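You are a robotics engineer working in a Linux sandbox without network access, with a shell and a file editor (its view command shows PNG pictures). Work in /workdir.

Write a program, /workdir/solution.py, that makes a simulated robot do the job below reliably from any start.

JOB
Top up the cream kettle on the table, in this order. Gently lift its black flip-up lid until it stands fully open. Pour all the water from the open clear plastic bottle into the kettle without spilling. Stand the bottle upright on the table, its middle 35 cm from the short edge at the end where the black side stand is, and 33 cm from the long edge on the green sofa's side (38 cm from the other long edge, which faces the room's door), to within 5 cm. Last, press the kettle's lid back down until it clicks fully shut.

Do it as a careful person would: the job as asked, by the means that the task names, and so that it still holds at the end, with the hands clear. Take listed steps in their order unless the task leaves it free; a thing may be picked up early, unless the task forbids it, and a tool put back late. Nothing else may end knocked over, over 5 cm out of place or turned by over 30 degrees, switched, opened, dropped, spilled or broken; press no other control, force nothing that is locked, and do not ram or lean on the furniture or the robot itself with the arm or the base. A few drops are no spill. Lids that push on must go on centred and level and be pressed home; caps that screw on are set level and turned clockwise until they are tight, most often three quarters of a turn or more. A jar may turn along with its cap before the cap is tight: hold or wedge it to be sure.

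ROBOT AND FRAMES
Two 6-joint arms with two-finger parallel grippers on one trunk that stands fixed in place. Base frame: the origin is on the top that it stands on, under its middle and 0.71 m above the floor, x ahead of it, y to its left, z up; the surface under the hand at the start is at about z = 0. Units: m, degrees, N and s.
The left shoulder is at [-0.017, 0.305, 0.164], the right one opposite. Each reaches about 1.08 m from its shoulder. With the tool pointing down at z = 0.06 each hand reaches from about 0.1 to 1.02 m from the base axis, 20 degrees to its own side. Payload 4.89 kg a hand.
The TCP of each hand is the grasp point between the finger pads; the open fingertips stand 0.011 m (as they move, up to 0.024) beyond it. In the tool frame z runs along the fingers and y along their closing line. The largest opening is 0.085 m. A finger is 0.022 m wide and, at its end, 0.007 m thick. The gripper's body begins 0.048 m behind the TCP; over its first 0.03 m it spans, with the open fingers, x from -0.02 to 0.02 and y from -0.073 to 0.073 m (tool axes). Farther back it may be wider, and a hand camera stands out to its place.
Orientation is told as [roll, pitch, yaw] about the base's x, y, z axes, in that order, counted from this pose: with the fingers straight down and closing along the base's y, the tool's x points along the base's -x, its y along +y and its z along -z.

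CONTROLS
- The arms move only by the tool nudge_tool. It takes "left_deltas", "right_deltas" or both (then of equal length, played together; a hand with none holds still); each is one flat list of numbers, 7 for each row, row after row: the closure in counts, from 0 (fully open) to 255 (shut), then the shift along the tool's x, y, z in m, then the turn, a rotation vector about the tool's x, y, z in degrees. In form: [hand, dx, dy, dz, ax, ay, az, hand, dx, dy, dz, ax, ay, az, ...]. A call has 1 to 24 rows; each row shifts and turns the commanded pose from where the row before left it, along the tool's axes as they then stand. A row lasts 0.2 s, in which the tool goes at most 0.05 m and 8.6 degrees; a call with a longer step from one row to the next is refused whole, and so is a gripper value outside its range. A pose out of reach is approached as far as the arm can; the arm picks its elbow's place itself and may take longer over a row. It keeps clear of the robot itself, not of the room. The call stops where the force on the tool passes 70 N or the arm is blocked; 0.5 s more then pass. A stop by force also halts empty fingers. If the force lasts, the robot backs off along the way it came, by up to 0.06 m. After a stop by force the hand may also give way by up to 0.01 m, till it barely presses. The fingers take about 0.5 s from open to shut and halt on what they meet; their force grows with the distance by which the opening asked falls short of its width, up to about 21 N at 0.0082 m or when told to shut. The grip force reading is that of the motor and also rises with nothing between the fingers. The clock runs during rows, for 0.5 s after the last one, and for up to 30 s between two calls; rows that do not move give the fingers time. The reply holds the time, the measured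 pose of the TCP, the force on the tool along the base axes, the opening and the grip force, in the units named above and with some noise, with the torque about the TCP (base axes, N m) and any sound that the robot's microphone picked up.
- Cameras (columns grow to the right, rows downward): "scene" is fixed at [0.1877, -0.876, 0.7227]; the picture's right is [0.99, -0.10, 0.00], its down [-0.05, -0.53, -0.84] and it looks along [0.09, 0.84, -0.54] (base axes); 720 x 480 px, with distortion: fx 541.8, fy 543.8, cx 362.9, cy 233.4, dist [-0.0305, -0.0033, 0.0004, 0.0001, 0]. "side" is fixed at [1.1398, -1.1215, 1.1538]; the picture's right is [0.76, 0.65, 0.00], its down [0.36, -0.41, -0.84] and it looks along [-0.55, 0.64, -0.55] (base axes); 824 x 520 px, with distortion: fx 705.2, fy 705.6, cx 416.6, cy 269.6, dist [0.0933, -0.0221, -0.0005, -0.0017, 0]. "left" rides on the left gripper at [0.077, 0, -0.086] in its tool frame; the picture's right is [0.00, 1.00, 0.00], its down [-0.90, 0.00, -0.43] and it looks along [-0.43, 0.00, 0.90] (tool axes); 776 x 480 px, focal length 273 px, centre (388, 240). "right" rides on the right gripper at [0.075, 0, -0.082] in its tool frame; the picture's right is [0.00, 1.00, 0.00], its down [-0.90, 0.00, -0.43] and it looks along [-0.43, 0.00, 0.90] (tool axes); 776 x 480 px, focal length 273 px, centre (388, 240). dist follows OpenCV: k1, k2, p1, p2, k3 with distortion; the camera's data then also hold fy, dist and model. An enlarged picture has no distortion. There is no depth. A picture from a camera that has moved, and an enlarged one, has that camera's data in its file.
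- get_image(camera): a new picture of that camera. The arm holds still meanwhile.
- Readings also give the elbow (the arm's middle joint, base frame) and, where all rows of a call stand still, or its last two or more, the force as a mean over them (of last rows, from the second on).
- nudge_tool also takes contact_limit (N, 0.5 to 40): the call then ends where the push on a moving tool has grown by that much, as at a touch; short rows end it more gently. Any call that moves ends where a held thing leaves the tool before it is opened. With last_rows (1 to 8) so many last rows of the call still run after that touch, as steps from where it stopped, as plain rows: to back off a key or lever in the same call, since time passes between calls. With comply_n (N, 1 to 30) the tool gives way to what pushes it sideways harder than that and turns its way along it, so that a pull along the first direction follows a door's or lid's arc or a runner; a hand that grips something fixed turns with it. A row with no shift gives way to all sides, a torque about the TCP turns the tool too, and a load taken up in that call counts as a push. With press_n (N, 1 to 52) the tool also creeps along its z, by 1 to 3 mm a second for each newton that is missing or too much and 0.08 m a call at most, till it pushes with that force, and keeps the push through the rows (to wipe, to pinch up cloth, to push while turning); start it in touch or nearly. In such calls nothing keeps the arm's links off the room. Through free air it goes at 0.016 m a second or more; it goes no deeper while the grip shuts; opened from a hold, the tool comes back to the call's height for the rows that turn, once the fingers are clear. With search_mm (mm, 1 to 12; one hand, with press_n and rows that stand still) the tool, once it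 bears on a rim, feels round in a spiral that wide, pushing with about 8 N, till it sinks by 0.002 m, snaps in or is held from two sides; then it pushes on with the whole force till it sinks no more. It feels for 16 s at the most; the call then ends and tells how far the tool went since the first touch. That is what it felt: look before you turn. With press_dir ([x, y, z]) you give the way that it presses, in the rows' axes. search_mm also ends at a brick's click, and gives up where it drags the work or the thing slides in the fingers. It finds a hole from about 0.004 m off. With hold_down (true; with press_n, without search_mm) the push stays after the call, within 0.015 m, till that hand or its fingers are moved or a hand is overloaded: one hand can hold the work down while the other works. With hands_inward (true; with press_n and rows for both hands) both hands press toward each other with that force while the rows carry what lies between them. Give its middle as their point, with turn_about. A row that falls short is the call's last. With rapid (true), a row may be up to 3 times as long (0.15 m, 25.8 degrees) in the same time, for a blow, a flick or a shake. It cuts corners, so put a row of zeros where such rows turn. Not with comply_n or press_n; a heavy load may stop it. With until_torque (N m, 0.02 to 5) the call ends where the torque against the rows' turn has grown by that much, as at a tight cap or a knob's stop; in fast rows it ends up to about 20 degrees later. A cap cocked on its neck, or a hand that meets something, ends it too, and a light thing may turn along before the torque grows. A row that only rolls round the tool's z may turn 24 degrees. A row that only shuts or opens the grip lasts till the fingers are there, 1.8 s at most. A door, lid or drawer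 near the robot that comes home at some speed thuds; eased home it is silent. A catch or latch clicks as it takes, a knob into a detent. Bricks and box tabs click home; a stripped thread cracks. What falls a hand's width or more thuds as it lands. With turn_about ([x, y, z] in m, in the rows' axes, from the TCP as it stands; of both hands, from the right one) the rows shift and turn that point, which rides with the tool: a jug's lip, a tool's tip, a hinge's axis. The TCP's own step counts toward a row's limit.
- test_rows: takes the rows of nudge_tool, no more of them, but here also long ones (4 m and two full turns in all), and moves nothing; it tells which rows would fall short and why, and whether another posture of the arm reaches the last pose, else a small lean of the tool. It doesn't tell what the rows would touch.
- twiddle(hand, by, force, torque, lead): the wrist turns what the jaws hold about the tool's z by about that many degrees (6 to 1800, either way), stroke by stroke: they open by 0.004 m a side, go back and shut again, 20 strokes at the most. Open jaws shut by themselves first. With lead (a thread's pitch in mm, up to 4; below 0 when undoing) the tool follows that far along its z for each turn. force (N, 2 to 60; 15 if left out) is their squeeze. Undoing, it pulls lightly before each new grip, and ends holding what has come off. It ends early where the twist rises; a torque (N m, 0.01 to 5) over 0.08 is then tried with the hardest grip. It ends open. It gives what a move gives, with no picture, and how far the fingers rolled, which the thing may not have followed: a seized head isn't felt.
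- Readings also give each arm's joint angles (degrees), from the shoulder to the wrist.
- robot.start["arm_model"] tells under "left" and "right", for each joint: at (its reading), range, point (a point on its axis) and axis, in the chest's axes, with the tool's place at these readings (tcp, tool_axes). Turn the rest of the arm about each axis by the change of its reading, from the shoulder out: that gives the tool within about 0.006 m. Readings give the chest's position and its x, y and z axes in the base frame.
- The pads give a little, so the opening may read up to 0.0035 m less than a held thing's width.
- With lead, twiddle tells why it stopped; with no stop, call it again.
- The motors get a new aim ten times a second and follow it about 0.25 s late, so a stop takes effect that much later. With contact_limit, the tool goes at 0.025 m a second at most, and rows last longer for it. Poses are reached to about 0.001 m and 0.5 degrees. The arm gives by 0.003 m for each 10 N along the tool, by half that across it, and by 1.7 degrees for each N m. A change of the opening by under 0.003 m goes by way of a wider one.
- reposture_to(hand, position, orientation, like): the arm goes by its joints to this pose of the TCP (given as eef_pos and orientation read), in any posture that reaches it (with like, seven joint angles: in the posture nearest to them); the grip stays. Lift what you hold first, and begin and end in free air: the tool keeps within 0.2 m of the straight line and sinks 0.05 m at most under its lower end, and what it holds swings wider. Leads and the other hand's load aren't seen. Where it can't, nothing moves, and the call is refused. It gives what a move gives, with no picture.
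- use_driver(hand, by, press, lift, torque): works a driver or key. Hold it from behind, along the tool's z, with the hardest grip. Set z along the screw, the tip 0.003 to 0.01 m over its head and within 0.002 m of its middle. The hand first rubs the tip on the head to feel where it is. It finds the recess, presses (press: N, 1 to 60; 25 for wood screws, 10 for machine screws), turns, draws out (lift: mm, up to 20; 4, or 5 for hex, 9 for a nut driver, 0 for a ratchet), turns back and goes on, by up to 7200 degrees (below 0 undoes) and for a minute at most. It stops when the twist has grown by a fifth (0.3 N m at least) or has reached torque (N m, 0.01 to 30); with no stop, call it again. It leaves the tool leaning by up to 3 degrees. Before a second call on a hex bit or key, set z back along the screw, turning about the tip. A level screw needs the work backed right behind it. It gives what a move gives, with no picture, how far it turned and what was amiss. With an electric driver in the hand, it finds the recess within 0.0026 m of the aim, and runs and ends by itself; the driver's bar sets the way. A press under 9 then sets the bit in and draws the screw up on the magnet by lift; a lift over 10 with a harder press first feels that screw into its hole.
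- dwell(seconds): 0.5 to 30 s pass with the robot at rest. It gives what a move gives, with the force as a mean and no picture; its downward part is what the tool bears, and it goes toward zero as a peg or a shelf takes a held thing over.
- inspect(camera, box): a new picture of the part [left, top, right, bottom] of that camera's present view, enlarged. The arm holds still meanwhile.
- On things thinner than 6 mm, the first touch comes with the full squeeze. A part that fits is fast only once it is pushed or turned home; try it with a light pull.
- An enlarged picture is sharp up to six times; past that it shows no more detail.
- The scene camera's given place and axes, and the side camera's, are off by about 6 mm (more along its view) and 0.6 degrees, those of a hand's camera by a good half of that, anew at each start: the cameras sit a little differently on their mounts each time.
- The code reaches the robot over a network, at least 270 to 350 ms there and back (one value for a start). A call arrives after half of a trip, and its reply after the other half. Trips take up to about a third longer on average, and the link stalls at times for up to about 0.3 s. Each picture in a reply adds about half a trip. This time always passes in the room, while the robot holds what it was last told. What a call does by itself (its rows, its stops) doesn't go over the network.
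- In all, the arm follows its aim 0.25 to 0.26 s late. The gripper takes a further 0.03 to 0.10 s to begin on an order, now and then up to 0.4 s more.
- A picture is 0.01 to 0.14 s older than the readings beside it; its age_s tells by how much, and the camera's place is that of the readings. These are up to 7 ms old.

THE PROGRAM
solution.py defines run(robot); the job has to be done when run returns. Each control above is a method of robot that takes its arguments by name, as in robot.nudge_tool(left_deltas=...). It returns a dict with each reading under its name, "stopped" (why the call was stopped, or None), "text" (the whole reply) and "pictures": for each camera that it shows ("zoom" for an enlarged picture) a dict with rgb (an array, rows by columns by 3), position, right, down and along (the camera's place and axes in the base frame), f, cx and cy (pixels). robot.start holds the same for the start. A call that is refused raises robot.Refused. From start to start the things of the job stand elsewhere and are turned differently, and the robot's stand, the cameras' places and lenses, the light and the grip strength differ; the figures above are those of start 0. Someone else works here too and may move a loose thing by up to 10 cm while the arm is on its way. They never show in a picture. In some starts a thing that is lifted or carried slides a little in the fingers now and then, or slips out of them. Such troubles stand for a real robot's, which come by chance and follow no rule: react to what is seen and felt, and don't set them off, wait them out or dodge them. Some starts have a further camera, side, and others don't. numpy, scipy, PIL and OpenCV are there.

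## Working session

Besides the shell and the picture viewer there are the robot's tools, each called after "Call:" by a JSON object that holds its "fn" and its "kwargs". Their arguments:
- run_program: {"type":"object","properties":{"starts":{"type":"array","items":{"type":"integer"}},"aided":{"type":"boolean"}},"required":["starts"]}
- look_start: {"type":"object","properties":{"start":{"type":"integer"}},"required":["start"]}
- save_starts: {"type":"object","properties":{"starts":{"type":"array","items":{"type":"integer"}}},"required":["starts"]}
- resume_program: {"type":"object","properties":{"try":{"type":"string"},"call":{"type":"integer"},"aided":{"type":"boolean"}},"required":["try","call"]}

Start 0 reads:
time_s: 0.0
left_eef_pos: [0.4744, -0.0189, 0.4462]
left_orientation: [0.0, 0.0, 0.0]
left_force: [-0.2, 0.1, -0.1]
left_ft_torque: [0.01, 0.01, 0.03]
left_width: 0.0854
left_gripper_force: 0.1
left_joint angles: [33.8, 15.5, 0.0, 57.5, 73.0, 90.0, 33.8]
left_elbow: [0.1465, 0.3518, 0.5726]
right_eef_pos: [0.3737, -0.4182, 0.4925]
right_orientation: [0.0, 0.0, 0.0]
right_force: [-0.1, -0.5, 0.0]
right_ft_torque: [0.01, 0.01, -0.04]
right_width: 0.0855
right_gripper_force: 0.1
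right_joint angles: [-25.0, -22.9, 0.0, 85.7, 62.8, 90.0, -25.0]
right_elbow: [-0.0873, -0.342, 0.5552]
chest position: [-0.0002, 0.0001, 0.1639]
chest axes: [[1.0, 0.0004, 0.0], [-0.0004, 1.0, 0.0], [0.0, 0.0, 1.0]]
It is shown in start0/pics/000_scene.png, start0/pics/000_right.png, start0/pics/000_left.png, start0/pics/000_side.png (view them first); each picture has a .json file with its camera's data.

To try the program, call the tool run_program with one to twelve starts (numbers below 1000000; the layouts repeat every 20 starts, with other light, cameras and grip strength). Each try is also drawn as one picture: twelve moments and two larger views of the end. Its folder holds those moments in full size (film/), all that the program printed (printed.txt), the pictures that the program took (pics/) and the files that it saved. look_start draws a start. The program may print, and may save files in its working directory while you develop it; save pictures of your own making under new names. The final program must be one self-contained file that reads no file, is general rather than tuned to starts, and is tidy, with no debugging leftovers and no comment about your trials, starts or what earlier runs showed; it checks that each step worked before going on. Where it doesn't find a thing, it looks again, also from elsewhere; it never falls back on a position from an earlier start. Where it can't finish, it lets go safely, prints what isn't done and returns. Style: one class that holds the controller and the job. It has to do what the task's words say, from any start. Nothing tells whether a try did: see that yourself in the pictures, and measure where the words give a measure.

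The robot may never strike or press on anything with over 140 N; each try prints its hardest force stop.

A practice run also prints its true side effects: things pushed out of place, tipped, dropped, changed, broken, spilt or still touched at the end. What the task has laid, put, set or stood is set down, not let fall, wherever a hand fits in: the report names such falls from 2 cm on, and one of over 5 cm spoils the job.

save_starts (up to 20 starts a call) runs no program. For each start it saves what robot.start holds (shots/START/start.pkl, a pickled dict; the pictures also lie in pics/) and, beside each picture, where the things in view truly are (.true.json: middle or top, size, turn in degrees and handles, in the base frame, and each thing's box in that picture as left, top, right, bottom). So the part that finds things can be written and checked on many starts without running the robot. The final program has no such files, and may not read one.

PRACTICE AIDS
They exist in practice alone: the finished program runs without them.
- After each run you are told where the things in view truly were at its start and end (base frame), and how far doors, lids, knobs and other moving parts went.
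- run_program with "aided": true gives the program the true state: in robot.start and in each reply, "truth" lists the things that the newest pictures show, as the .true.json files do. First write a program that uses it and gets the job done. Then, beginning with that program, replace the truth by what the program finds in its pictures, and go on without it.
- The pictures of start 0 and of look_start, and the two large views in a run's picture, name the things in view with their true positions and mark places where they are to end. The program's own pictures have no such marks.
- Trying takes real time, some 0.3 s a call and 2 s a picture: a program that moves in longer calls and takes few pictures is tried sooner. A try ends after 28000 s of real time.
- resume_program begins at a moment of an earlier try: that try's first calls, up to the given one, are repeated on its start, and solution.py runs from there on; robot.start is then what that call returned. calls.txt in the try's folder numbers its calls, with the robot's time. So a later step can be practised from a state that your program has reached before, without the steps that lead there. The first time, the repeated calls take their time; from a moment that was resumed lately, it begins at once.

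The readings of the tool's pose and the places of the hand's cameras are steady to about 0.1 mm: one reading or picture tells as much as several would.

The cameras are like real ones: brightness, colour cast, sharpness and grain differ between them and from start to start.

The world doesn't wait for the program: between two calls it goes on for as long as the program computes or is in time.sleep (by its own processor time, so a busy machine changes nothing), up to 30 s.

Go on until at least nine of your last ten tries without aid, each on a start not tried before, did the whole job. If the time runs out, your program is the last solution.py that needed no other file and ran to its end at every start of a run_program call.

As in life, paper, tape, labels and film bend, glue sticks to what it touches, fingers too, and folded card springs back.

```bash
cd /workdir; ls -laR . | head -50; for f in start0/pics/*.json; do echo $f; cat $f; echo; done; nproc; free -g; python3 -c "import cv2, scipy, numpy; print(cv2.__version__, scipy.__version__, numpy.__version__)"
```

```text
.:
total 16
drwxr-xr-x  4 agent agent 4096 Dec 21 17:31 .
drwxr-xr-x 22 root  root  4096 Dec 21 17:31 ..
drwxr-xr-x  2 agent agent 4096 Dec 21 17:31 pics
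drwxr-xr-x  3 agent agent 4096 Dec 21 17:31 start0

./pics:
total 8
drwxr-xr-x 2 agent agent 4096 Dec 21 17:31 .
drwxr-xr-x 4 agent agent 4096 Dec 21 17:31 ..

./start0:
total 12
drwxr-xr-x 3 agent agent 4096 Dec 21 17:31 .
drwxr-xr-x 4 agent agent 4096 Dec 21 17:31 ..
drwxr-xr-x 2 agent agent 4096 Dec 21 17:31 pics

./start0/pics:
total 1648
drwxr-xr-x 2 agent agent   4096 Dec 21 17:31 .
drwxr-xr-x 3 agent agent   4096 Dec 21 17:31 ..
-rw-r--r-- 1 agent agent    193 Jan  1  1970 000_left.json
-rw-r--r-- 1 agent agent 385615 Jan  1  1970 000_left.png
-rw-r--r-- 1 agent agent    196 Jan  1  1970 000_right.json
-rw-r--r-- 1 agent agent 390025 Jan  1  1970 000_right.png
-rw-r--r-- 1 agent agent    277 Jan  1  1970 000_scene.json
-rw-r--r-- 1 agent agent 392984 Jan  1  1970 000_scene.png
-rw-r--r-- 1 agent agent    276 Jan  1  1970 000_side.json
-rw-r--r-- 1 agent agent 484603 Jan  1  1970 000_side.png
start0/pics/000_left.json
{"position": [0.3978, -0.0193, 0.5325], "right": [-0.0004, 1.0, 0.0013], "down": [0.9028, -0.0003, 0.43], "along": [0.43, 0.0014, -0.9028], "f": 272.8, "cx": 388.0, "cy": 240.0, "age_s": 0.028}
start0/pics/000_right.json
{"position": [0.2985, -0.4182, 0.5745], "right": [-0.0006, 1.0, 0.0019], "down": [0.9028, -0.0003, 0.4301], "along": [0.4301, 0.0019, -0.9028], "f": 272.8, "cx": 388.0, "cy": 240.0, "age_s": 0.04}
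start0/pics/000_scene.json
{"position": [0.1877, -0.876, 0.7227], "right": [0.9948, -0.1022, 0.0], "down": [-0.0549, -0.5348, -0.8432], "along": [0.0861, 0.8388, -0.5377], "f": 541.8, "cx": 362.9, "cy": 233.4, "fy": 543.8, "dist": [-0.0305, -0.0033, 0.0004, 0.0001, 0], "model": "radial", "age_s": 0.077}
start0/pics/000_side.json
{"position": [1.1398, -1.1215, 1.1538], "right": [0.7582, 0.652, 0.0], "down": [0.356, -0.4141, -0.8377], "along": [-0.5462, 0.6352, -0.5461], "f": 705.2, "cx": 416.6, "cy": 269.6, "fy": 705.6, "dist": [0.0933, -0.0221, -0.0005, -0.0017, 0], "model": "radial", "age_s": 0.073}
2
               total        used        free      shared  buff/cache   available
Mem:               3           0           3           0           0           3
Swap:              0           0           0
4.12.0 1.16.1 2.3.5
```

View /workdir/start0/pics/000_scene.png

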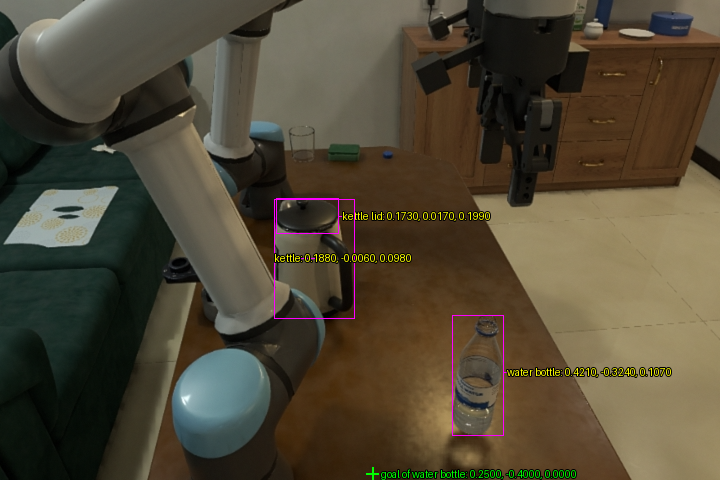

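View /workdir/start0/pics/000_side.png

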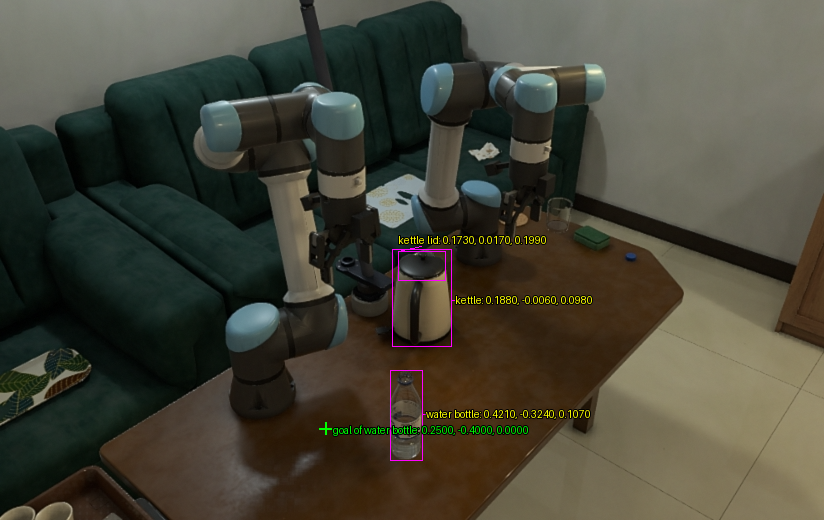

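View /workdir/start0/pics/000_left.png

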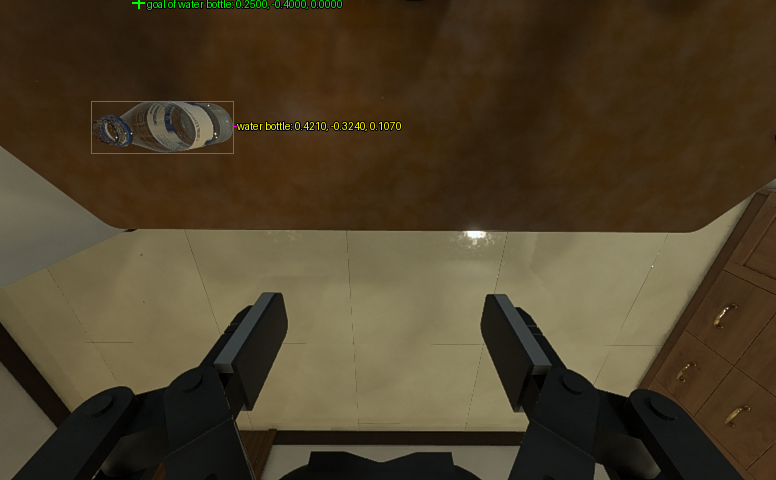

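View /workdir/start0/pics/000_right.png

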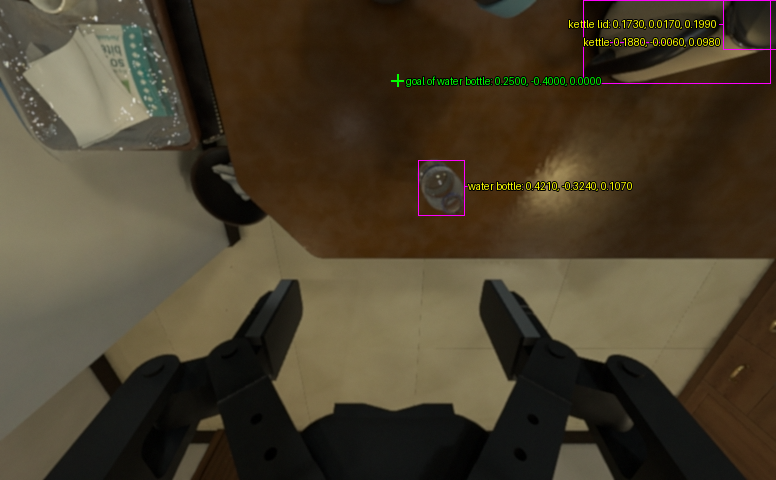

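Call:
{"fn": "save_starts", "kwargs": {"starts": [0,1,2,3,4,5,6,7,8,9,10,11,12,13,14,15,16,17,18,19]}}

```text
shots/0: start.pkl, pics/000_scene.true.json, pics/000_right.true.json, pics/000_left.true.json, pics/000_side.true.json
shots/1: start.pkl, pics/000_scene.true.json, pics/000_right.true.json, pics/000_left.true.json, pics/000_side.true.json
shots/2: start.pkl, pics/000_scene.true.json, pics/000_right.true.json, pics/000_left.true.json, pics/000_side.true.json
shots/3: start.pkl, pics/000_scene.true.json, pics/000_right.true.json, pics/000_left.true.json, pics/000_side.true.json
shots/4: start.pkl, pics/000_scene.true.json, pics/000_right.true.json, pics/000_left.true.json, pics/000_side.true.json
shots/5: start.pkl, pics/000_scene.true.json, pics/000_right.true.json, pics/000_left.true.json, pics/000_side.true.json
shots/6: start.pkl, pics/000_scene.true.json, pics/000_right.true.json, pics/000_left.true.json, pics/000_side.true.json
shots/7: start.pkl, pics/000_scene.true.json, pics/000_right.true.json, pics/000_left.true.json, pics/000_side.true.json
shots/8: start.pkl, pics/000_scene.true.json, pics/000_right.true.json, pics/000_left.true.json, pics/000_side.true.json
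shots/9: start.pkl, pics/000_scene.true.json, pics/000_right.true.json, pics/000_left.true.json, pics/000_side.true.json
shots/10: start.pkl, pics/000_scene.true.json, pics/000_right.true.json, pics/000_left.true.json, pics/000_side.true.json
shots/11: start.pkl, pics/000_scene.true.json, pics/000_right.true.json, pics/000_left.true.json, pics/000_side.true.json
shots/12: start.pkl, pics/000_scene.true.json, pics/000_right.true.json, pics/000_left.true.json, pics/000_side.true.json
shots/13: start.pkl, pics/000_scene.true.json, pics/000_right.true.json, pics/000_left.true.json, pics/000_side.true.json
shots/14: start.pkl, pics/000_scene.true.json, pics/000_right.true.json, pics/000_left.true.json, pics/000_side.true.json
shots/15: start.pkl, pics/000_scene.true.json, pics/000_right.true.json, pics/000_left.true.json, pics/000_side.true.json
shots/16: start.pkl, pics/000_scene.true.json, pics/000_right.true.json, pics/000_left.true.json, pics/000_side.true.json
shots/17: start.pkl, pics/000_scene.true.json, pics/000_right.true.json, pics/000_left.true.json, pics/000_side.true.json
shots/18: start.pkl, pics/000_scene.true.json, pics/000_right.true.json, pics/000_left.true.json, pics/000_side.true.json
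shots/19: start.pkl, pics/000_scene.true.json, pics/000_right.true.json, pics/000_left.true.json, pics/000_side.true.json
```

```bash
cd /workdir; ls -R shots/0; cat shots/0/pics/000_scene.true.json; echo; cat shots/0/pics/000_side.true.json; echo; python3 -c "
import pickle, pprint
s=pickle.load(open('shots/0/start.pkl','rb'))
for k,v in s.items():
    if k=='pictures':
        for c,p in v.items():
            print(c,{a:(b if a!='rgb' else b.shape) for a,b in p.items()})
    else: print(k, v)
"
```

```text
shots/0:
pics
start.pkl

shots/0/pics:
000_left.json
000_left.png
000_left.true.json
000_right.json
000_right.png
000_right.true.json
000_scene.json
000_scene.png
000_scene.true.json
000_side.json
000_side.png
000_side.true.json
{"time_s": 0.0, "things": [{"name": "kettle lid", "centre": [0.173, 0.017, 0.199], "handles": [[0.164, 0.031, 0.222]], "moves": "turns", "axis": [0.84, 0.54, 0.0], "pivot": [0.204, -0.032, 0.199], "now": -0.0, "shut_open": [0.0, 82.0], "box": [276, 198, 338, 233]}, {"name": "water bottle", "centre": [0.421, -0.324, 0.107], "size": [0.064, 0.064, 0.213], "yaw": -52.0, "tilt": 0, "foot_top_z": [0.0, 0.213], "box": [452, 315, 503, 435]}, {"name": "kettle", "centre": [0.188, -0.006, 0.098], "size": [0.219, 0.156, 0.196], "yaw": -58.0, "tilt": 0, "foot_top_z": [0.0, 0.196], "handles": [[0.238, -0.085, 0.113]], "box": [274, 199, 354, 318]}]}
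{"time_s": 0.0, "things": [{"name": "kettle lid", "centre": [0.173, 0.017, 0.199], "handles": [[0.164, 0.031, 0.222]], "moves": "turns", "axis": [0.84, 0.54, 0.0], "pivot": [0.204, -0.032, 0.199], "now": -0.0, "shut_open": [0.0, 82.0], "box": [398, 251, 445, 280]}, {"name": "water bottle", "centre": [0.421, -0.324, 0.107], "size": [0.064, 0.064, 0.213], "yaw": -52.0, "tilt": 0, "foot_top_z": [0.0, 0.213], "box": [390, 370, 422, 460]}, {"name": "kettle", "centre": [0.188, -0.006, 0.098], "size": [0.219, 0.156, 0.196], "yaw": -58.0, "tilt": 0, "foot_top_z": [0.0, 0.196], "handles": [[0.238, -0.085, 0.113]], "box": [392, 249, 451, 346]}]}
stopped None
text time_s: 0.0
left_eef_pos: [0.4744, -0.0189, 0.4462]
left_orientation: [0.0, 0.0, 0.0]
left_force: [-0.2, 0.1, -0.1]
left_ft_torque: [0.01, 0.01, 0.03]
left_width: 0.0854
left_gripper_force: 0.1
left_joint angles: [33.8, 15.5, 0.0, 57.5, 73.0, 90.0, 33.8]
left_elbow: [0.1465, 0.3518, 0.5726]
right_eef_pos: [0.3737, -0.4182, 0.4925]
right_orientation: [0.0, 0.0, 0.0]
right_force: [-0.1, -0.5, 0.0]
right_ft_torque: [0.01, 0.01, -0.04]
right_width: 0.0855
right_gripper_force: 0.1
right_joint angles: [-25.0, -22.9, 0.0, 85.7, 62.8, 90.0, -25.0]
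right_elbow: [-0.0873, -0.342, 0.5552]
chest position: [-0.0002, 0.0001, 0.1639]
chest axes: [[1.0, 0.0004, 0.0], [-0.0004, 1.0, 0.0], [0.0, 0.0, 1.0]]
time_s 0.0
left_eef_pos [0.4744, -0.0189, 0.4462]
left_orientation [0.0, 0.0, 0.0]
left_force [-0.2, 0.1, -0.1]
left_ft_torque [0.01, 0.01, 0.03]
left_width 0.0854
left_gripper_force 0.1
left_joint angles [33.8, 15.5, 0.0, 57.5, 73.0, 90.0, 33.8]
left_elbow [0.1465, 0.3518, 0.5726]
right_eef_pos [0.3737, -0.4182, 0.4925]
right_orientation [0.0, 0.0, 0.0]
right_force [-0.1, -0.5, 0.0]
right_ft_torque [0.01, 0.01, -0.04]
right_width 0.0855
right_gripper_force 0.1
right_joint angles [-25.0, -22.9, 0.0, 85.7, 62.8, 90.0, -25.0]
right_elbow [-0.0873, -0.342, 0.5552]
chest position [-0.0002, 0.0001, 0.1639]
chest axes [[1.0, 0.0004, 0.0], [-0.0004, 1.0, 0.0], [0.0, 0.0, 1.0]]
scene {'position': array([ 0.1877, -0.876 ,  0.7227]), 'right': array([ 0.9948, -0.1022,  0.    ]), 'down': array([-0.0549, -0.5348, -0.8432]), 'along': array([ 0.0861,  0.8388, -0.5377]), 'f': 541.8, 'cx': 362.9, 'cy': 233.4, 'fy': 543.8, 'dist': array([-0.0305, -0.0033,  0.0004,  0.0001,  0.    ]), 'model': 'radial', 'age_s': 0.077, 'rgb': (480, 720, 3)}
right {'position': array([ 0.2985, -0.4182,  0.5745]), 'right': array([-6.0e-04,  1.0e+00,  1.9e-03]), 'down': array([ 9.028e-01, -3.000e-04,  4.301e-01]), 'along': array([ 0.4301,  0.0019, -0.9028]), 'f': 272.8, 'cx': 388.0, 'cy': 240.0, 'age_s': 0.04, 'rgb': (480, 776, 3)}
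left {'position': array([ 0.3978, -0.0193,  0.5325]), 'right': array([-4.0e-04,  1.0e+00,  1.3e-03]), 'down': array([ 9.028e-01, -3.000e-04,  4.300e-01]), 'along': array([ 0.43  ,  0.0014, -0.9028]), 'f': 272.8, 'cx': 388.0, 'cy': 240.0, 'age_s': 0.028, 'rgb': (480, 776, 3)}
side {'position': array([ 1.1398, -1.1215,  1.1538]), 'right': array([0.7582, 0.652 , 0.    ]), 'down': array([ 0.356 , -0.4141, -0.8377]), 'along': array([-0.5462,  0.6352, -0.5461]), 'f': 705.2, 'cx': 416.6, 'cy': 269.6, 'fy': 705.6, 'dist': array([ 0.0933, -0.0221, -0.0005, -0.0017,  0.    ]), 'model': 'radial', 'age_s': 0.073, 'rgb': (520, 824, 3)}
arm_model {'left': {'at': [33.83, 15.5, 0.0, 57.52, 73.04, 90.0, 33.85], 'range': [[-170.0, 170.0], [-95.0, 112.0], [0.0, 0.0], [2.0, 164.0], [-66.0, 273.0], [-170.0, 170.0], [-175.0, 175.0]], 'point': [[0.06, 0.42, 0.0], [-0.0168, 0.3054, 0.0], [-0.0168, 0.3054, 0.0], [0.1505, 0.351, 0.4096], [0.4619, 0.1422, 0.524], [0.3912, 0.0367, 0.524], [0.4743, -0.0189, 0.424]], 'axis': [[0.0, 0.0, -1.0], [0.5567, 0.8307, 0.0], [0.0, 0.0, 0.0], [0.5567, 0.8307, 0.0], [-0.5567, -0.8307, 0.0], [0.8307, -0.5567, 0.0002], [-0.0001, 0.0002, 1.0]], 'slides': [False, False, False, False, False, False, False], 'tcp': [0.4743, -0.019, 0.282], 'tool_axes': [[-1.0, -0.0004, -0.0001], [-0.0004, 1.0, -0.0002], [0.0001, -0.0002, -1.0]]}, 'right': {'at': [-25.01, -22.88, 0.0, 85.71, 62.82, 89.96, -25.03], 'range': [[-170.0, 170.0], [-95.0, 112.0], [0.0, 0.0], [2.0, 164.0], [-66.0, 273.0], [-170.0, 170.0], [-175.0, 175.0]], 'point': [[0.06, -0.42, 0.0], [0.1183, -0.2949, 0.0], [0.1183, -0.2949, 0.0], [-0.0868, -0.3438, 0.3916], [0.2292, -0.4912, 0.5706], [0.2829, -0.3761, 0.5706], [0.3736, -0.4183, 0.4706]], 'axis': [[0.0, 0.0, 1.0], [0.4228, 0.9062, 0.0], [0.0, 0.0, 0.0], [0.4228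, 0.9062, 0.0], [-0.4228, -0.9062, 0.0], [-0.9062, 0.4228, 0.0], [0.0003, 0.0006, -1.0]], 'slides': [False, False, False, False, False, False, False], 'tcp': [0.3736, -0.4183, 0.3286], 'tool_axes': [[-1.0, -0.0004, -0.0003], [-0.0004, 1.0, 0.0006], [0.0003, 0.0006, -1.0]]}}
```

```bash
cd /workdir; cat > lst.py <<'E'
import pickle, json, glob, numpy as np
for i in range(20):
    s=pickle.load(open(f'shots/{i}/start.pkl','rb'))
    T={}
    for f in glob.glob(f'shots/{i}/pics/*.true.json'):
        for t in json.load(open(f))['things']: T[t['name']]=t
    print(i, list(s['pictures']), 'L',s['left_eef_pos'],s['left_orientation'],'R',s['right_eef_pos'],s['right_orientation'], 'chest', s['chest position'], s['chest axes'][0])
    for n,t in T.items(): print('    ',{k:v for k,v in t.items() if k not in('box','moves','tilt')})
    print('     base', s['arm_model']['left']['point'][0], s['arm_model']['right']['point'][0], 'scene', s['pictures']['scene']['position'], s['pictures']['scene']['along'], s['pictures']['scene']['f'])
E
python3 lst.py
```

```text
0 ['scene', 'right', 'left', 'side'] L [0.4744, -0.0189, 0.4462] [0.0, 0.0, 0.0] R [0.3737, -0.4182, 0.4925] [0.0, 0.0, 0.0] chest [-0.0002, 0.0001, 0.1639] [1.0, 0.0004, 0.0]
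     {'name': 'kettle lid', 'centre': [0.173, 0.017, 0.199], 'handles': [[0.164, 0.031, 0.222]], 'axis': [0.84, 0.54, 0.0], 'pivot': [0.204, -0.032, 0.199], 'now': -0.0, 'shut_open': [0.0, 82.0]}
     {'name': 'water bottle', 'centre': [0.421, -0.324, 0.107], 'size': [0.064, 0.064, 0.213], 'yaw': -52.0, 'foot_top_z': [0.0, 0.213]}
     {'name': 'kettle', 'centre': [0.188, -0.006, 0.098], 'size': [0.219, 0.156, 0.196], 'yaw': -58.0, 'foot_top_z': [0.0, 0.196], 'handles': [[0.238, -0.085, 0.113]]}
     base [0.06, 0.42, 0.0] [0.06, -0.42, 0.0] scene [ 0.1877 -0.876   0.7227] [ 0.0861  0.8388 -0.5377] 541.8
1 ['scene', 'right', 'left', 'side'] L [0.3876, -0.0253, 0.5166] [0.0, 0.0, 0.0] R [0.3695, -0.4223, 0.5224] [0.0, 0.0, 0.0] chest [-0.0002, 0.0001, 0.1639] [1.0, 0.0004, 0.0]
     {'name': 'kettle lid', 'centre': [0.255, -0.073, 0.199], 'handles': [[0.244, -0.085, 0.222]], 'axis': [-0.67, 0.74, 0.0], 'pivot': [0.299, -0.035, 0.199], 'now': -0.0, 'shut_open': [0.0, 82.0]}
     {'name': 'water bottle', 'centre': [0.512, -0.226, 0.107], 'size': [0.064, 0.064, 0.213], 'yaw': 0.0, 'foot_top_z': [0.0, 0.213]}
     {'name': 'kettle', 'centre': [0.276, -0.055, 0.098], 'size': [0.219, 0.156, 0.196], 'yaw': 42.0, 'foot_top_z': [0.0, 0.196], 'handles': [[0.346, 0.008, 0.113]]}
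     {'name': 'table', 'top': [0.098, 0.02, 0.0], 'size': [1.48, 0.453], 'yaw': 90.0}
     base [0.06, 0.42, 0.0] [0.06, -0.42, 0.0] scene [0.7183 0.1005 0.8909] [-0.5633 -0.3413 -0.7524] 633.3
2 ['scene', 'right', 'left', 'side'] L [0.4114, 0.3814, 0.48] [0.0, 0.0, 0.0] R [0.3873, -0.0288, 0.5289] [0.0, 0.0, 0.0] chest [-0.0001, 0.0001, 0.164] [1.0, 0.0004, 0.0]
     {'name': 'kettle lid', 'centre': [0.118, 0.125, 0.199], 'handles': [[0.103, 0.118, 0.222]], 'axis': [-0.39, 0.92, 0.0], 'pivot': [0.171, 0.148, 0.199], 'now': -0.0, 'shut_open': [0.0, 82.0]}
     {'name': 'water bottle', 'centre': [0.383, -0.026, 0.107], 'size': [0.064, 0.064, 0.213], 'yaw': -95.0, 'foot_top_z': [0.0, 0.213]}
     {'name': 'kettle', 'centre': [0.143, 0.136, 0.098], 'size': [0.219, 0.156, 0.196], 'yaw': 23.0, 'foot_top_z': [0.0, 0.196], 'handles': [[0.229, 0.173, 0.113]]}
     {'name': 'table', 'top': [0.148, 0.22, 0.0], 'size': [1.48, 0.453], 'yaw': 90.0}
     base [0.06, 0.42, 0.0] [0.06, -0.42, 0.0] scene [0.5992 0.398  1.008 ] [-0.4871 -0.4304 -0.7599] 633.3
3 ['scene', 'right', 'left', 'side'] L [0.3882, -0.0147, 0.495] [0.0, 0.0, 0.0] R [0.5131, -0.282, 0.4336] [0.0, 0.0, 0.0] chest [0.0001, -0.0, 0.1639] [1.0, 0.0, 0.0]
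     {'name': 'kettle lid', 'centre': [0.184, -0.188, 0.199], 'handles': [[0.178, -0.203, 0.222]], 'axis': [-0.93, 0.37, 0.0], 'pivot': [0.206, -0.134, 0.199], 'now': -0.0, 'shut_open': [0.0, 82.0]}
     {'name': 'water bottle', 'centre': [0.393, -0.289, 0.107], 'size': [0.064, 0.064, 0.213], 'yaw': 49.0, 'foot_top_z': [0.0, 0.213]}
     {'name': 'kettle', 'centre': [0.195, -0.162, 0.098], 'size': [0.219, 0.156, 0.196], 'yaw': 69.0, 'foot_top_z': [0.0, 0.196], 'handles': [[0.229, -0.075, 0.113]]}
     {'name': 'table', 'top': [0.149, 0.02, 0.0], 'size': [1.48, 0.453], 'yaw': 90.0}
     base [0.06, 0.42, 0.0] [0.06, -0.42, 0.0] scene [ 0.8223 -0.0058  0.829 ] [-0.7202 -0.2703 -0.6389] 633.3
4 ['scene', 'right', 'left', 'side'] L [0.3751, 0.1008, 0.4459] [0.0, 0.0, 0.1] R [0.4269, -0.2077, 0.4686] [0.0, 0.0, 0.0] chest [-0.0001, -0.0001, 0.1641] [1.0, 0.0004, 0.0]
     {'name': 'kettle lid', 'centre': [0.199, -0.016, 0.199], 'handles': [[0.185, -0.024, 0.222]], 'axis': [-0.45, 0.89, 0.0], 'pivot': [0.251, 0.01, 0.199], 'now': -0.0, 'shut_open': [0.0, 82.0]}
     {'name': 'water bottle', 'centre': [0.434, 0.018, 0.107], 'size': [0.064, 0.064, 0.213], 'yaw': -173.0, 'foot_top_z': [0.0, 0.213]}
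     {'name': 'kettle', 'centre': [0.224, -0.004, 0.098], 'size': [0.219, 0.156, 0.196], 'yaw': 27.0, 'foot_top_z': [0.0, 0.196], 'handles': [[0.308, 0.038, 0.113]]}
     {'name': 'table', 'top': [0.148, 0.22, 0.0], 'size': [1.48, 0.453], 'yaw': 90.0}
     base [0.06, 0.42, 0.0] [0.06, -0.42, 0.0] scene [-0.0032  0.4569  0.8441] [ 0.2695 -0.7208 -0.6386] 633.3
5 ['scene', 'right', 'left', 'side'] L [0.3885, -0.0009, 0.5124] [0.0, 0.0, 0.0] R [0.289, -0.3766, 0.5609] [0.0, 0.0, 0.0] chest [0.0001, -0.0002, 0.164] [1.0, 0.0004, 0.0]
     {'name': 'kettle lid', 'centre': [0.224, -0.122, 0.199], 'handles': [[0.233, -0.136, 0.222]], 'axis': [-0.83, -0.55, 0.0], 'pivot': [0.192, -0.074, 0.199], 'now': -0.0, 'shut_open': [0.0, 82.0]}
     {'name': 'water bottle', 'centre': [0.576, -0.37, 0.107], 'size': [0.064, 0.064, 0.213], 'yaw': -166.0, 'foot_top_z': [0.0, 0.213]}
     {'name': 'kettle', 'centre': [0.209, -0.099, 0.098], 'size': [0.219, 0.156, 0.196], 'yaw': 124.0, 'foot_top_z': [0.0, 0.196], 'handles': [[0.157, -0.021, 0.113]]}
     {'name': 'table', 'top': [0.148, 0.02, 0.0], 'size': [1.48, 0.453], 'yaw': 90.0}
     base [0.06, 0.42, 0.0] [0.06, -0.42, 0.0] scene [0.8433 0.1649 0.877 ] [-0.636  -0.4368 -0.6361] 608.0
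6 ['scene', 'right', 'left', 'side'] L [0.4706, -0.0628, 0.446] [0.0, 0.0, 0.0] R [0.3026, -0.3656, 0.5372] [0.0, -0.1, 0.0] chest [-0.0, 0.0001, 0.1642] [1.0, 0.0, 0.0]
     {'name': 'kettle lid', 'centre': [0.191, -0.161, 0.199], 'handles': [[0.176, -0.167, 0.222]], 'axis': [-0.34, 0.94, 0.0], 'pivot': [0.246, -0.142, 0.199], 'now': -0.0, 'shut_open': [0.0, 82.0]}
     {'name': 'water bottle', 'centre': [0.562, -0.136, 0.107], 'size': [0.064, 0.064, 0.213], 'yaw': -111.0, 'foot_top_z': [0.0, 0.213]}
     {'name': 'kettle', 'centre': [0.218, -0.152, 0.098], 'size': [0.219, 0.156, 0.196], 'yaw': 20.0, 'foot_top_z': [0.0, 0.196], 'handles': [[0.306, -0.12, 0.113]]}
     {'name': 'table', 'top': [0.149, -0.03, 0.0], 'size': [1.48, 0.453], 'yaw': 90.0}
     base [0.06, 0.42, 0.0] [0.06, -0.42, 0.0] scene [0.1774 0.3284 0.9241] [ 0.0546 -0.6431 -0.7638] 633.3
7 ['scene', 'right', 'left', 'side'] L [0.3823, -0.0682, 0.4458] [0.0, 0.0, 0.0] R [0.2315, -0.312, 0.5482] [0.0, 0.0, 0.0] chest [-0.0001, 0.0001, 0.164] [1.0, 0.0004, 0.0]
     {'name': 'kettle lid', 'centre': [0.175, -0.157, 0.199], 'handles': [[0.177, -0.173, 0.222]], 'axis': [-1.0, -0.09, 0.0], 'pivot': [0.171, -0.099, 0.199], 'now': -0.0, 'shut_open': [0.0, 82.0]}
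     {'name': 'water bottle', 'centre': [0.435, -0.074, 0.107], 'size': [0.064, 0.064, 0.213], 'yaw': -20.0, 'foot_top_z': [0.0, 0.213]}
     {'name': 'kettle', 'centre': [0.173, -0.129, 0.098], 'size': [0.219, 0.156, 0.196], 'yaw': 95.0, 'foot_top_z': [0.0, 0.196], 'handles': [[0.165, -0.035, 0.113]]}
     {'name': 'table', 'top': [0.148, 0.02, 0.0], 'size': [1.48, 0.453], 'yaw': 90.0}
     {'name': 'kettle switch', 'centre': [0.267, -0.096, 0.022], 'handles': [[0.272, -0.093, 0.026]], 'axis': [-0.57, 0.82, 0.0], 'pivot': [0.235, -0.119, 0.022], 'now': -0.0, 'shut_open': [0.0, 14.0]}
     base [0.06, 0.42, 0.0] [0.06, -0.42, 0.0] scene [ 0.5954 -0.6533  0.8047] [-0.4382  0.606  -0.6639] 580.0
8 ['scene', 'right', 'left', 'side'] L [0.3871, -0.0312, 0.4866] [0.0, 0.0, 0.0] R [0.3249, -0.4577, 0.4754] [-0.1, 0.0, 0.1] chest [-0.0001, 0.0, 0.164] [1.0, 0.0004, 0.0]
     {'name': 'kettle lid', 'centre': [0.26, -0.175, 0.199], 'handles': [[0.276, -0.173, 0.222]], 'axis': [0.07, -1.0, 0.0], 'pivot': [0.202, -0.178, 0.199], 'now': -0.0, 'shut_open': [0.0, 82.0]}
     {'name': 'water bottle', 'centre': [0.457, -0.457, 0.107], 'size': [0.064, 0.064, 0.213], 'yaw': -39.0, 'foot_top_z': [0.0, 0.213]}
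     {'name': 'kettle', 'centre': [0.232, -0.176, 0.098], 'size': [0.219, 0.156, 0.196], 'yaw': -176.0, 'foot_top_z': [0.0, 0.196], 'handles': [[0.138, -0.183, 0.113]]}
     {'name': 'table', 'top': [0.149, -0.03, 0.0], 'size': [1.48, 0.453], 'yaw': 90.0}
     base [0.06, 0.42, 0.0] [0.06, -0.42, 0.0] scene [ 0.6445 -0.6437  0.916 ] [-0.4021  0.4861 -0.7759] 442.1
9 ['scene', 'right', 'left', 'side'] L [0.3876, -0.0237, 0.5318] [0.0, 0.0, 0.0] R [0.3603, -0.3092, 0.5482] [0.0, 0.0, 0.0] chest [0.0001, -0.0001, 0.164] [1.0, 0.0004, 0.0]
     {'name': 'kettle lid', 'centre': [0.226, -0.046, 0.199], 'handles': [[0.211, -0.04, 0.222]], 'axis': [0.41, 0.91, 0.0], 'pivot': [0.279, -0.07, 0.199], 'now': -0.0, 'shut_open': [0.0, 82.0]}
     {'name': 'water bottle', 'centre': [0.493, -0.141, 0.107], 'size': [0.064, 0.064, 0.213], 'yaw': -168.0, 'foot_top_z': [0.0, 0.213]}
     {'name': 'kettle', 'centre': [0.252, -0.058, 0.098], 'size': [0.219, 0.156, 0.196], 'yaw': -24.0, 'foot_top_z': [0.0, 0.196], 'handles': [[0.337, -0.096, 0.113]]}
     {'name': 'table', 'top': [0.149, -0.03, 0.0], 'size': [1.48, 0.453], 'yaw': 90.0}
     base [0.06, 0.42, 0.0] [0.06, -0.42, 0.0] scene [0.8329 0.6298 0.929 ] [-0.5319 -0.6447 -0.5491] 633.3
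10 ['scene', 'right', 'left', 'side'] L [0.3749, 0.1025, 0.4459] [0.0, 0.0, 0.0] R [0.3258, -0.2106, 0.5328] [0.0, 0.0, 0.0] chest [-0.0, 0.0002, 0.164] [1.0, 0.0004, 0.0]
     {'name': 'kettle lid', 'centre': [0.224, 0.05, 0.199], 'handles': [[0.215, 0.037, 0.222]], 'axis': [-0.81, 0.58, 0.0], 'pivot': [0.258, 0.097, 0.199], 'now': -0.0, 'shut_open': [0.0, 82.0]}
     {'name': 'water bottle', 'centre': [0.475, -0.174, 0.107], 'size': [0.064, 0.064, 0.213], 'yaw': -88.0, 'foot_top_z': [0.0, 0.213]}
     {'name': 'kettle', 'centre': [0.24, 0.073, 0.098], 'size': [0.219, 0.156, 0.196], 'yaw': 55.0, 'foot_top_z': [0.0, 0.196], 'handles': [[0.295, 0.149, 0.113]]}
     {'name': 'table', 'top': [0.148, 0.07, 0.0], 'size': [1.48, 0.453], 'yaw': 90.0}
     {'name': 'kettle switch', 'centre': [0.333, 0.036, 0.022], 'handles': [[0.338, 0.036, 0.026]], 'axis': [0.1, 1.0, 0.0], 'pivot': [0.294, 0.04, 0.022], 'now': -0.0, 'shut_open': [0.0, 14.0]}
     base [0.06, 0.42, 0.0] [0.06, -0.42, 0.0] scene [-0.084  -0.9998  0.879 ] [ 0.2719  0.791  -0.5481] 633.3
11 ['scene', 'right', 'left', 'side'] L [0.3813, 0.073, 0.4458] [0.0, 0.0, 0.0] R [0.3673, -0.3004, 0.5724] [0.0, 0.0, 0.0] chest [0.0, -0.0002, 0.164] [1.0, 0.0004, 0.0]
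     {'name': 'kettle lid', 'centre': [0.204, 0.031, 0.199], 'handles': [[0.189, 0.038, 0.222]], 'axis': [0.43, 0.9, 0.0], 'pivot': [0.256, 0.005, 0.199], 'now': -0.0, 'shut_open': [0.0, 82.0]}
     {'name': 'water bottle', 'centre': [0.499, -0.125, 0.107], 'size': [0.064, 0.064, 0.213], 'yaw': 99.0, 'foot_top_z': [0.0, 0.213]}
     {'name': 'kettle', 'centre': [0.229, 0.018, 0.098], 'size': [0.219, 0.156, 0.196], 'yaw': -26.0, 'foot_top_z': [0.0, 0.196], 'handles': [[0.314, -0.022, 0.113]]}
     base [0.06, 0.42, 0.0] [0.06, -0.42, 0.0] scene [ 0.8328 -0.8131  1.0342] [-0.4802  0.6089 -0.6314] 633.3
12 ['scene', 'right', 'left', 'side'] L [0.388, 0.0163, 0.5143] [0.0, 0.0, 0.0] R [0.513, -0.2821, 0.4337] [0.0, 0.0, 0.0] chest [-0.0001, 0.0001, 0.1638] [1.0, 0.0, 0.0]
     {'name': 'kettle lid', 'centre': [0.255, 0.259, 0.199], 'handles': [[0.25, 0.275, 0.222]], 'axis': [0.96, 0.28, 0.0], 'pivot': [0.271, 0.203, 0.199], 'now': -0.0, 'shut_open': [0.0, 82.0]}
     {'name': 'water bottle', 'centre': [0.506, -0.598, 0.107], 'size': [0.064, 0.064, 0.213], 'yaw': -138.0, 'foot_top_z': [0.0, 0.213]}
     {'name': 'kettle', 'centre': [0.262, 0.232, 0.098], 'size': [0.219, 0.156, 0.196], 'yaw': -74.0, 'foot_top_z': [0.0, 0.196], 'handles': [[0.288, 0.142, 0.113]]}
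     {'name': 'table', 'top': [0.148, -0.08, 0.0], 'size': [1.48, 0.453], 'yaw': 90.0}
     base [0.06, 0.42, 0.0] [0.06, -0.42, 0.0] scene [-0.4784 -0.5804  1.3622] [ 0.5494  0.279  -0.7876] 633.3
13 ['scene', 'right', 'left', 'side'] L [0.4696, -0.068, 0.4459] [0.0, 0.0, 0.0] R [0.5134, -0.2823, 0.4337] [0.0, 0.0, 0.0] chest [0.0002, -0.0001, 0.164] [1.0, 0.0, 0.0]
     {'name': 'kettle lid', 'centre': [0.149, -0.01, 0.199], 'handles': [[0.162, 0.0, 0.222]], 'axis': [0.58, -0.81, 0.0], 'pivot': [0.102, -0.043, 0.199], 'now': -0.0, 'shut_open': [0.0, 82.0]}
     {'name': 'water bottle', 'centre': [0.526, -0.409, 0.107], 'size': [0.064, 0.064, 0.213], 'yaw': 151.0, 'foot_top_z': [0.0, 0.213]}
     {'name': 'kettle', 'centre': [0.126, -0.026, 0.098], 'size': [0.219, 0.156, 0.196], 'yaw': -144.0, 'foot_top_z': [0.0, 0.196], 'handles': [[0.05, -0.08, 0.113]]}
     base [0.06, 0.42, 0.0] [0.06, -0.42, 0.0] scene [0.8629 0.2785 0.7457] [-0.6726 -0.5537 -0.4909] 633.3
14 ['scene', 'right', 'left', 'side'] L [0.4726, 0.0433, 0.445] [0.0, 0.0, 0.0] R [0.3649, -0.3035, 0.546] [0.0, 0.0, 0.0] chest [-0.0001, 0.0001, 0.1639] [1.0, 0.0, 0.0]
     {'name': 'kettle lid', 'centre': [0.44, 0.066, 0.199], 'handles': [[0.442, 0.05, 0.222]], 'axis': [-0.99, -0.12, 0.0], 'pivot': [0.433, 0.124, 0.199], 'now': -0.0, 'shut_open': [0.0, 82.0]}
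     {'name': 'water bottle', 'centre': [0.519, -0.288, 0.107], 'size': [0.064, 0.064, 0.213], 'yaw': 170.0, 'foot_top_z': [0.0, 0.213]}
     {'name': 'kettle', 'centre': [0.437, 0.094, 0.098], 'size': [0.219, 0.156, 0.196], 'yaw': 97.0, 'foot_top_z': [0.0, 0.196], 'handles': [[0.425, 0.187, 0.113]]}
     {'name': 'table', 'top': [0.149, -0.03, 0.0], 'size': [1.48, 0.453], 'yaw': 90.0}
     {'name': 'kettle switch', 'centre': [0.53, 0.13, 0.022], 'handles': [[0.534, 0.133, 0.026]], 'axis': [-0.6, 0.8, 0.0], 'pivot': [0.498, 0.106, 0.022], 'now': 0.0, 'shut_open': [0.0, 14.0]}
     base [0.06, 0.42, 0.0] [0.06, -0.42, 0.0] scene [ 2.005  -0.5496  1.4225] [-0.8005  0.1965 -0.5662] 633.3
15 ['scene', 'right', 'left', 'side'] L [0.384, -0.0584, 0.5401] [0.0, 0.0, 0.0] R [0.2897, -0.3759, 0.5627] [0.0, 0.0, 0.0] chest [0.0001, 0.0, 0.1638] [1.0, 0.0004, 0.0]
     {'name': 'kettle lid', 'centre': [0.2, -0.173, 0.199], 'handles': [[0.216, -0.174, 0.222]], 'axis': [-0.09, -1.0, 0.0], 'pivot': [0.142, -0.167, 0.199], 'now': -0.0, 'shut_open': [0.0, 82.0]}
     {'name': 'water bottle', 'centre': [0.443, -0.082, 0.107], 'size': [0.064, 0.064, 0.213], 'yaw': -122.0, 'foot_top_z': [0.0, 0.213]}
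     {'name': 'kettle', 'centre': [0.172, -0.17, 0.098], 'size': [0.219, 0.156, 0.196], 'yaw': 175.0, 'foot_top_z': [0.0, 0.196], 'handles': [[0.079, -0.161, 0.113]]}
     {'name': 'table', 'top': [0.148, 0.07, 0.0], 'size': [1.48, 0.453], 'yaw': 90.0}
     base [0.06, 0.42, 0.0] [0.06, -0.42, 0.0] scene [0.1036 0.3434 0.895 ] [ 0.1322 -0.7148 -0.6868] 537.9
16 ['scene', 'right', 'left', 'side'] L [0.3882, -0.0166, 0.5008] [0.0, 0.0, 0.0] R [0.3094, -0.3603, 0.5546] [0.0, 0.0, 0.0] chest [-0.0, -0.0, 0.1641] [1.0, 0.0, 0.0]
     {'name': 'kettle lid', 'centre': [0.318, -0.058, 0.199], 'handles': [[0.33, -0.047, 0.222]], 'axis': [0.6, -0.8, 0.0], 'pivot': [0.271, -0.092, 0.199], 'now': -0.0, 'shut_open': [0.0, 82.0]}
     {'name': 'water bottle', 'centre': [0.301, -0.334, 0.107], 'size': [0.064, 0.064, 0.213], 'yaw': 19.0, 'foot_top_z': [0.0, 0.213]}
     {'name': 'kettle', 'centre': [0.295, -0.074, 0.098], 'size': [0.219, 0.156, 0.196], 'yaw': -143.0, 'foot_top_z': [0.0, 0.196], 'handles': [[0.22, -0.13, 0.113]]}
     {'name': 'table', 'top': [0.148, 0.02, 0.0], 'size': [1.48, 0.453], 'yaw': 90.0}
     base [0.06, 0.42, 0.0] [0.06, -0.42, 0.0] scene [ 0.739  -0.4063  0.8419] [-0.6548  0.3262 -0.6818] 595.5
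17 ['scene', 'right', 'left', 'side'] L [0.388, 0.0164, 0.5348] [0.0, 0.0, 0.0] R [0.3801, -0.2845, 0.5055] [0.0, 0.0, 0.0] chest [0.0001, 0.0001, 0.164] [1.0, 0.0, 0.0]
     {'name': 'kettle lid', 'centre': [0.254, -0.032, 0.199], 'handles': [[0.256, -0.016, 0.222]], 'axis': [0.98, -0.18, 0.0], 'pivot': [0.243, -0.09, 0.199], 'now': -0.0, 'shut_open': [0.0, 82.0]}
     {'name': 'water bottle', 'centre': [0.574, -0.089, 0.107], 'size': [0.064, 0.064, 0.213], 'yaw': 170.0, 'foot_top_z': [0.0, 0.213]}
     {'name': 'kettle', 'centre': [0.248, -0.06, 0.098], 'size': [0.219, 0.156, 0.196], 'yaw': -100.0, 'foot_top_z': [0.0, 0.196], 'handles': [[0.232, -0.152, 0.113]]}
     {'name': 'table', 'top': [0.149, 0.02, 0.0], 'size': [1.48, 0.453], 'yaw': 90.0}
     base [0.06, 0.42, 0.0] [0.06, -0.42, 0.0] scene [ 1.1532 -0.3372  1.1216] [-0.7138  0.1388 -0.6864] 633.3
18 ['scene', 'right', 'left', 'side'] L [0.4698, 0.0677, 0.446] [0.0, 0.0, 0.0] R [0.4301, -0.3602, 0.4989] [0.1, 0.0, 0.0] chest [0.0001, -0.0, 0.1639] [1.0, 0.0004, 0.0]
     {'name': 'kettle lid', 'centre': [0.305, -0.032, 0.199], 'handles': [[0.316, -0.02, 0.222]], 'axis': [0.71, -0.71, 0.0], 'pivot': [0.264, -0.072, 0.199], 'now': -0.0, 'shut_open': [0.0, 82.0]}
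     {'name': 'water bottle', 'centre': [0.599, -0.204, 0.107], 'size': [0.064, 0.064, 0.213], 'yaw': 0.0, 'foot_top_z': [0.0, 0.213]}
     {'name': 'kettle', 'centre': [0.285, -0.051, 0.098], 'size': [0.219, 0.156, 0.196], 'yaw': -135.0, 'foot_top_z': [0.0, 0.196], 'handles': [[0.219, -0.117, 0.113]]}
     base [0.06, 0.42, 0.0] [0.06, -0.42, 0.0] scene [ 0.7756 -0.2816  0.9643] [-0.5319  0.1905 -0.8251] 446.4
19 ['scene', 'right', 'left', 'side'] L [0.4746, -0.0144, 0.4665] [0.0, 0.0, 0.0] R [0.3767, -0.5653, 0.5004] [-0.1, 0.0, 0.1] chest [-0.0, 0.0001, 0.1641] [1.0, 0.0004, 0.0]
     {'name': 'kettle lid', 'centre': [0.272, -0.09, 0.199], 'handles': [[0.265, -0.104, 0.222]], 'axis': [-0.88, 0.48, 0.0], 'pivot': [0.3, -0.039, 0.199], 'now': -0.0, 'shut_open': [0.0, 82.0]}
     {'name': 'water bottle', 'centre': [0.371, -0.38, 0.107], 'size': [0.064, 0.064, 0.213], 'yaw': -104.0, 'foot_top_z': [0.0, 0.213]}
     {'name': 'kettle', 'centre': [0.286, -0.065, 0.098], 'size': [0.219, 0.156, 0.196], 'yaw': 61.0, 'foot_top_z': [0.0, 0.196], 'handles': [[0.331, 0.017, 0.113]]}
     {'name': 'table', 'top': [0.148, 0.02, 0.0], 'size': [1.48, 0.453], 'yaw': 90.0}
     base [0.06, 0.42, 0.0] [0.06, -0.42, 0.0] scene [-0.1013  0.0029  0.8333] [ 0.3704  0.0189 -0.9287] 352.2
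```

```bash
cd /workdir; mkdir -p v; cat > mont.py <<'E'
import pickle, numpy as np, cv2
for cam in ['scene','side','left','right']:
    ims=[]
    for i in range(20):
        s=pickle.load(open(f'shots/{i}/start.pkl','rb'))
        if cam in s['pictures']:
            im=cv2.resize(s['pictures'][cam]['rgb'][:,:,::-1],(480,320),interpolation=cv2.INTER_AREA)
        else: im=np.zeros((320,480,3),np.uint8)
        im=im.copy(); cv2.putText(im,str(i),(5,25),0,0.9,(0,255,255),2); ims.append(im)
    cv2.imwrite(f'v/m_{cam}.jpg',np.vstack([np.hstack(ims[r*4:r*4+4]) for r in range(5)]))
E
python3 mont.py
```

```text
(no output)
```

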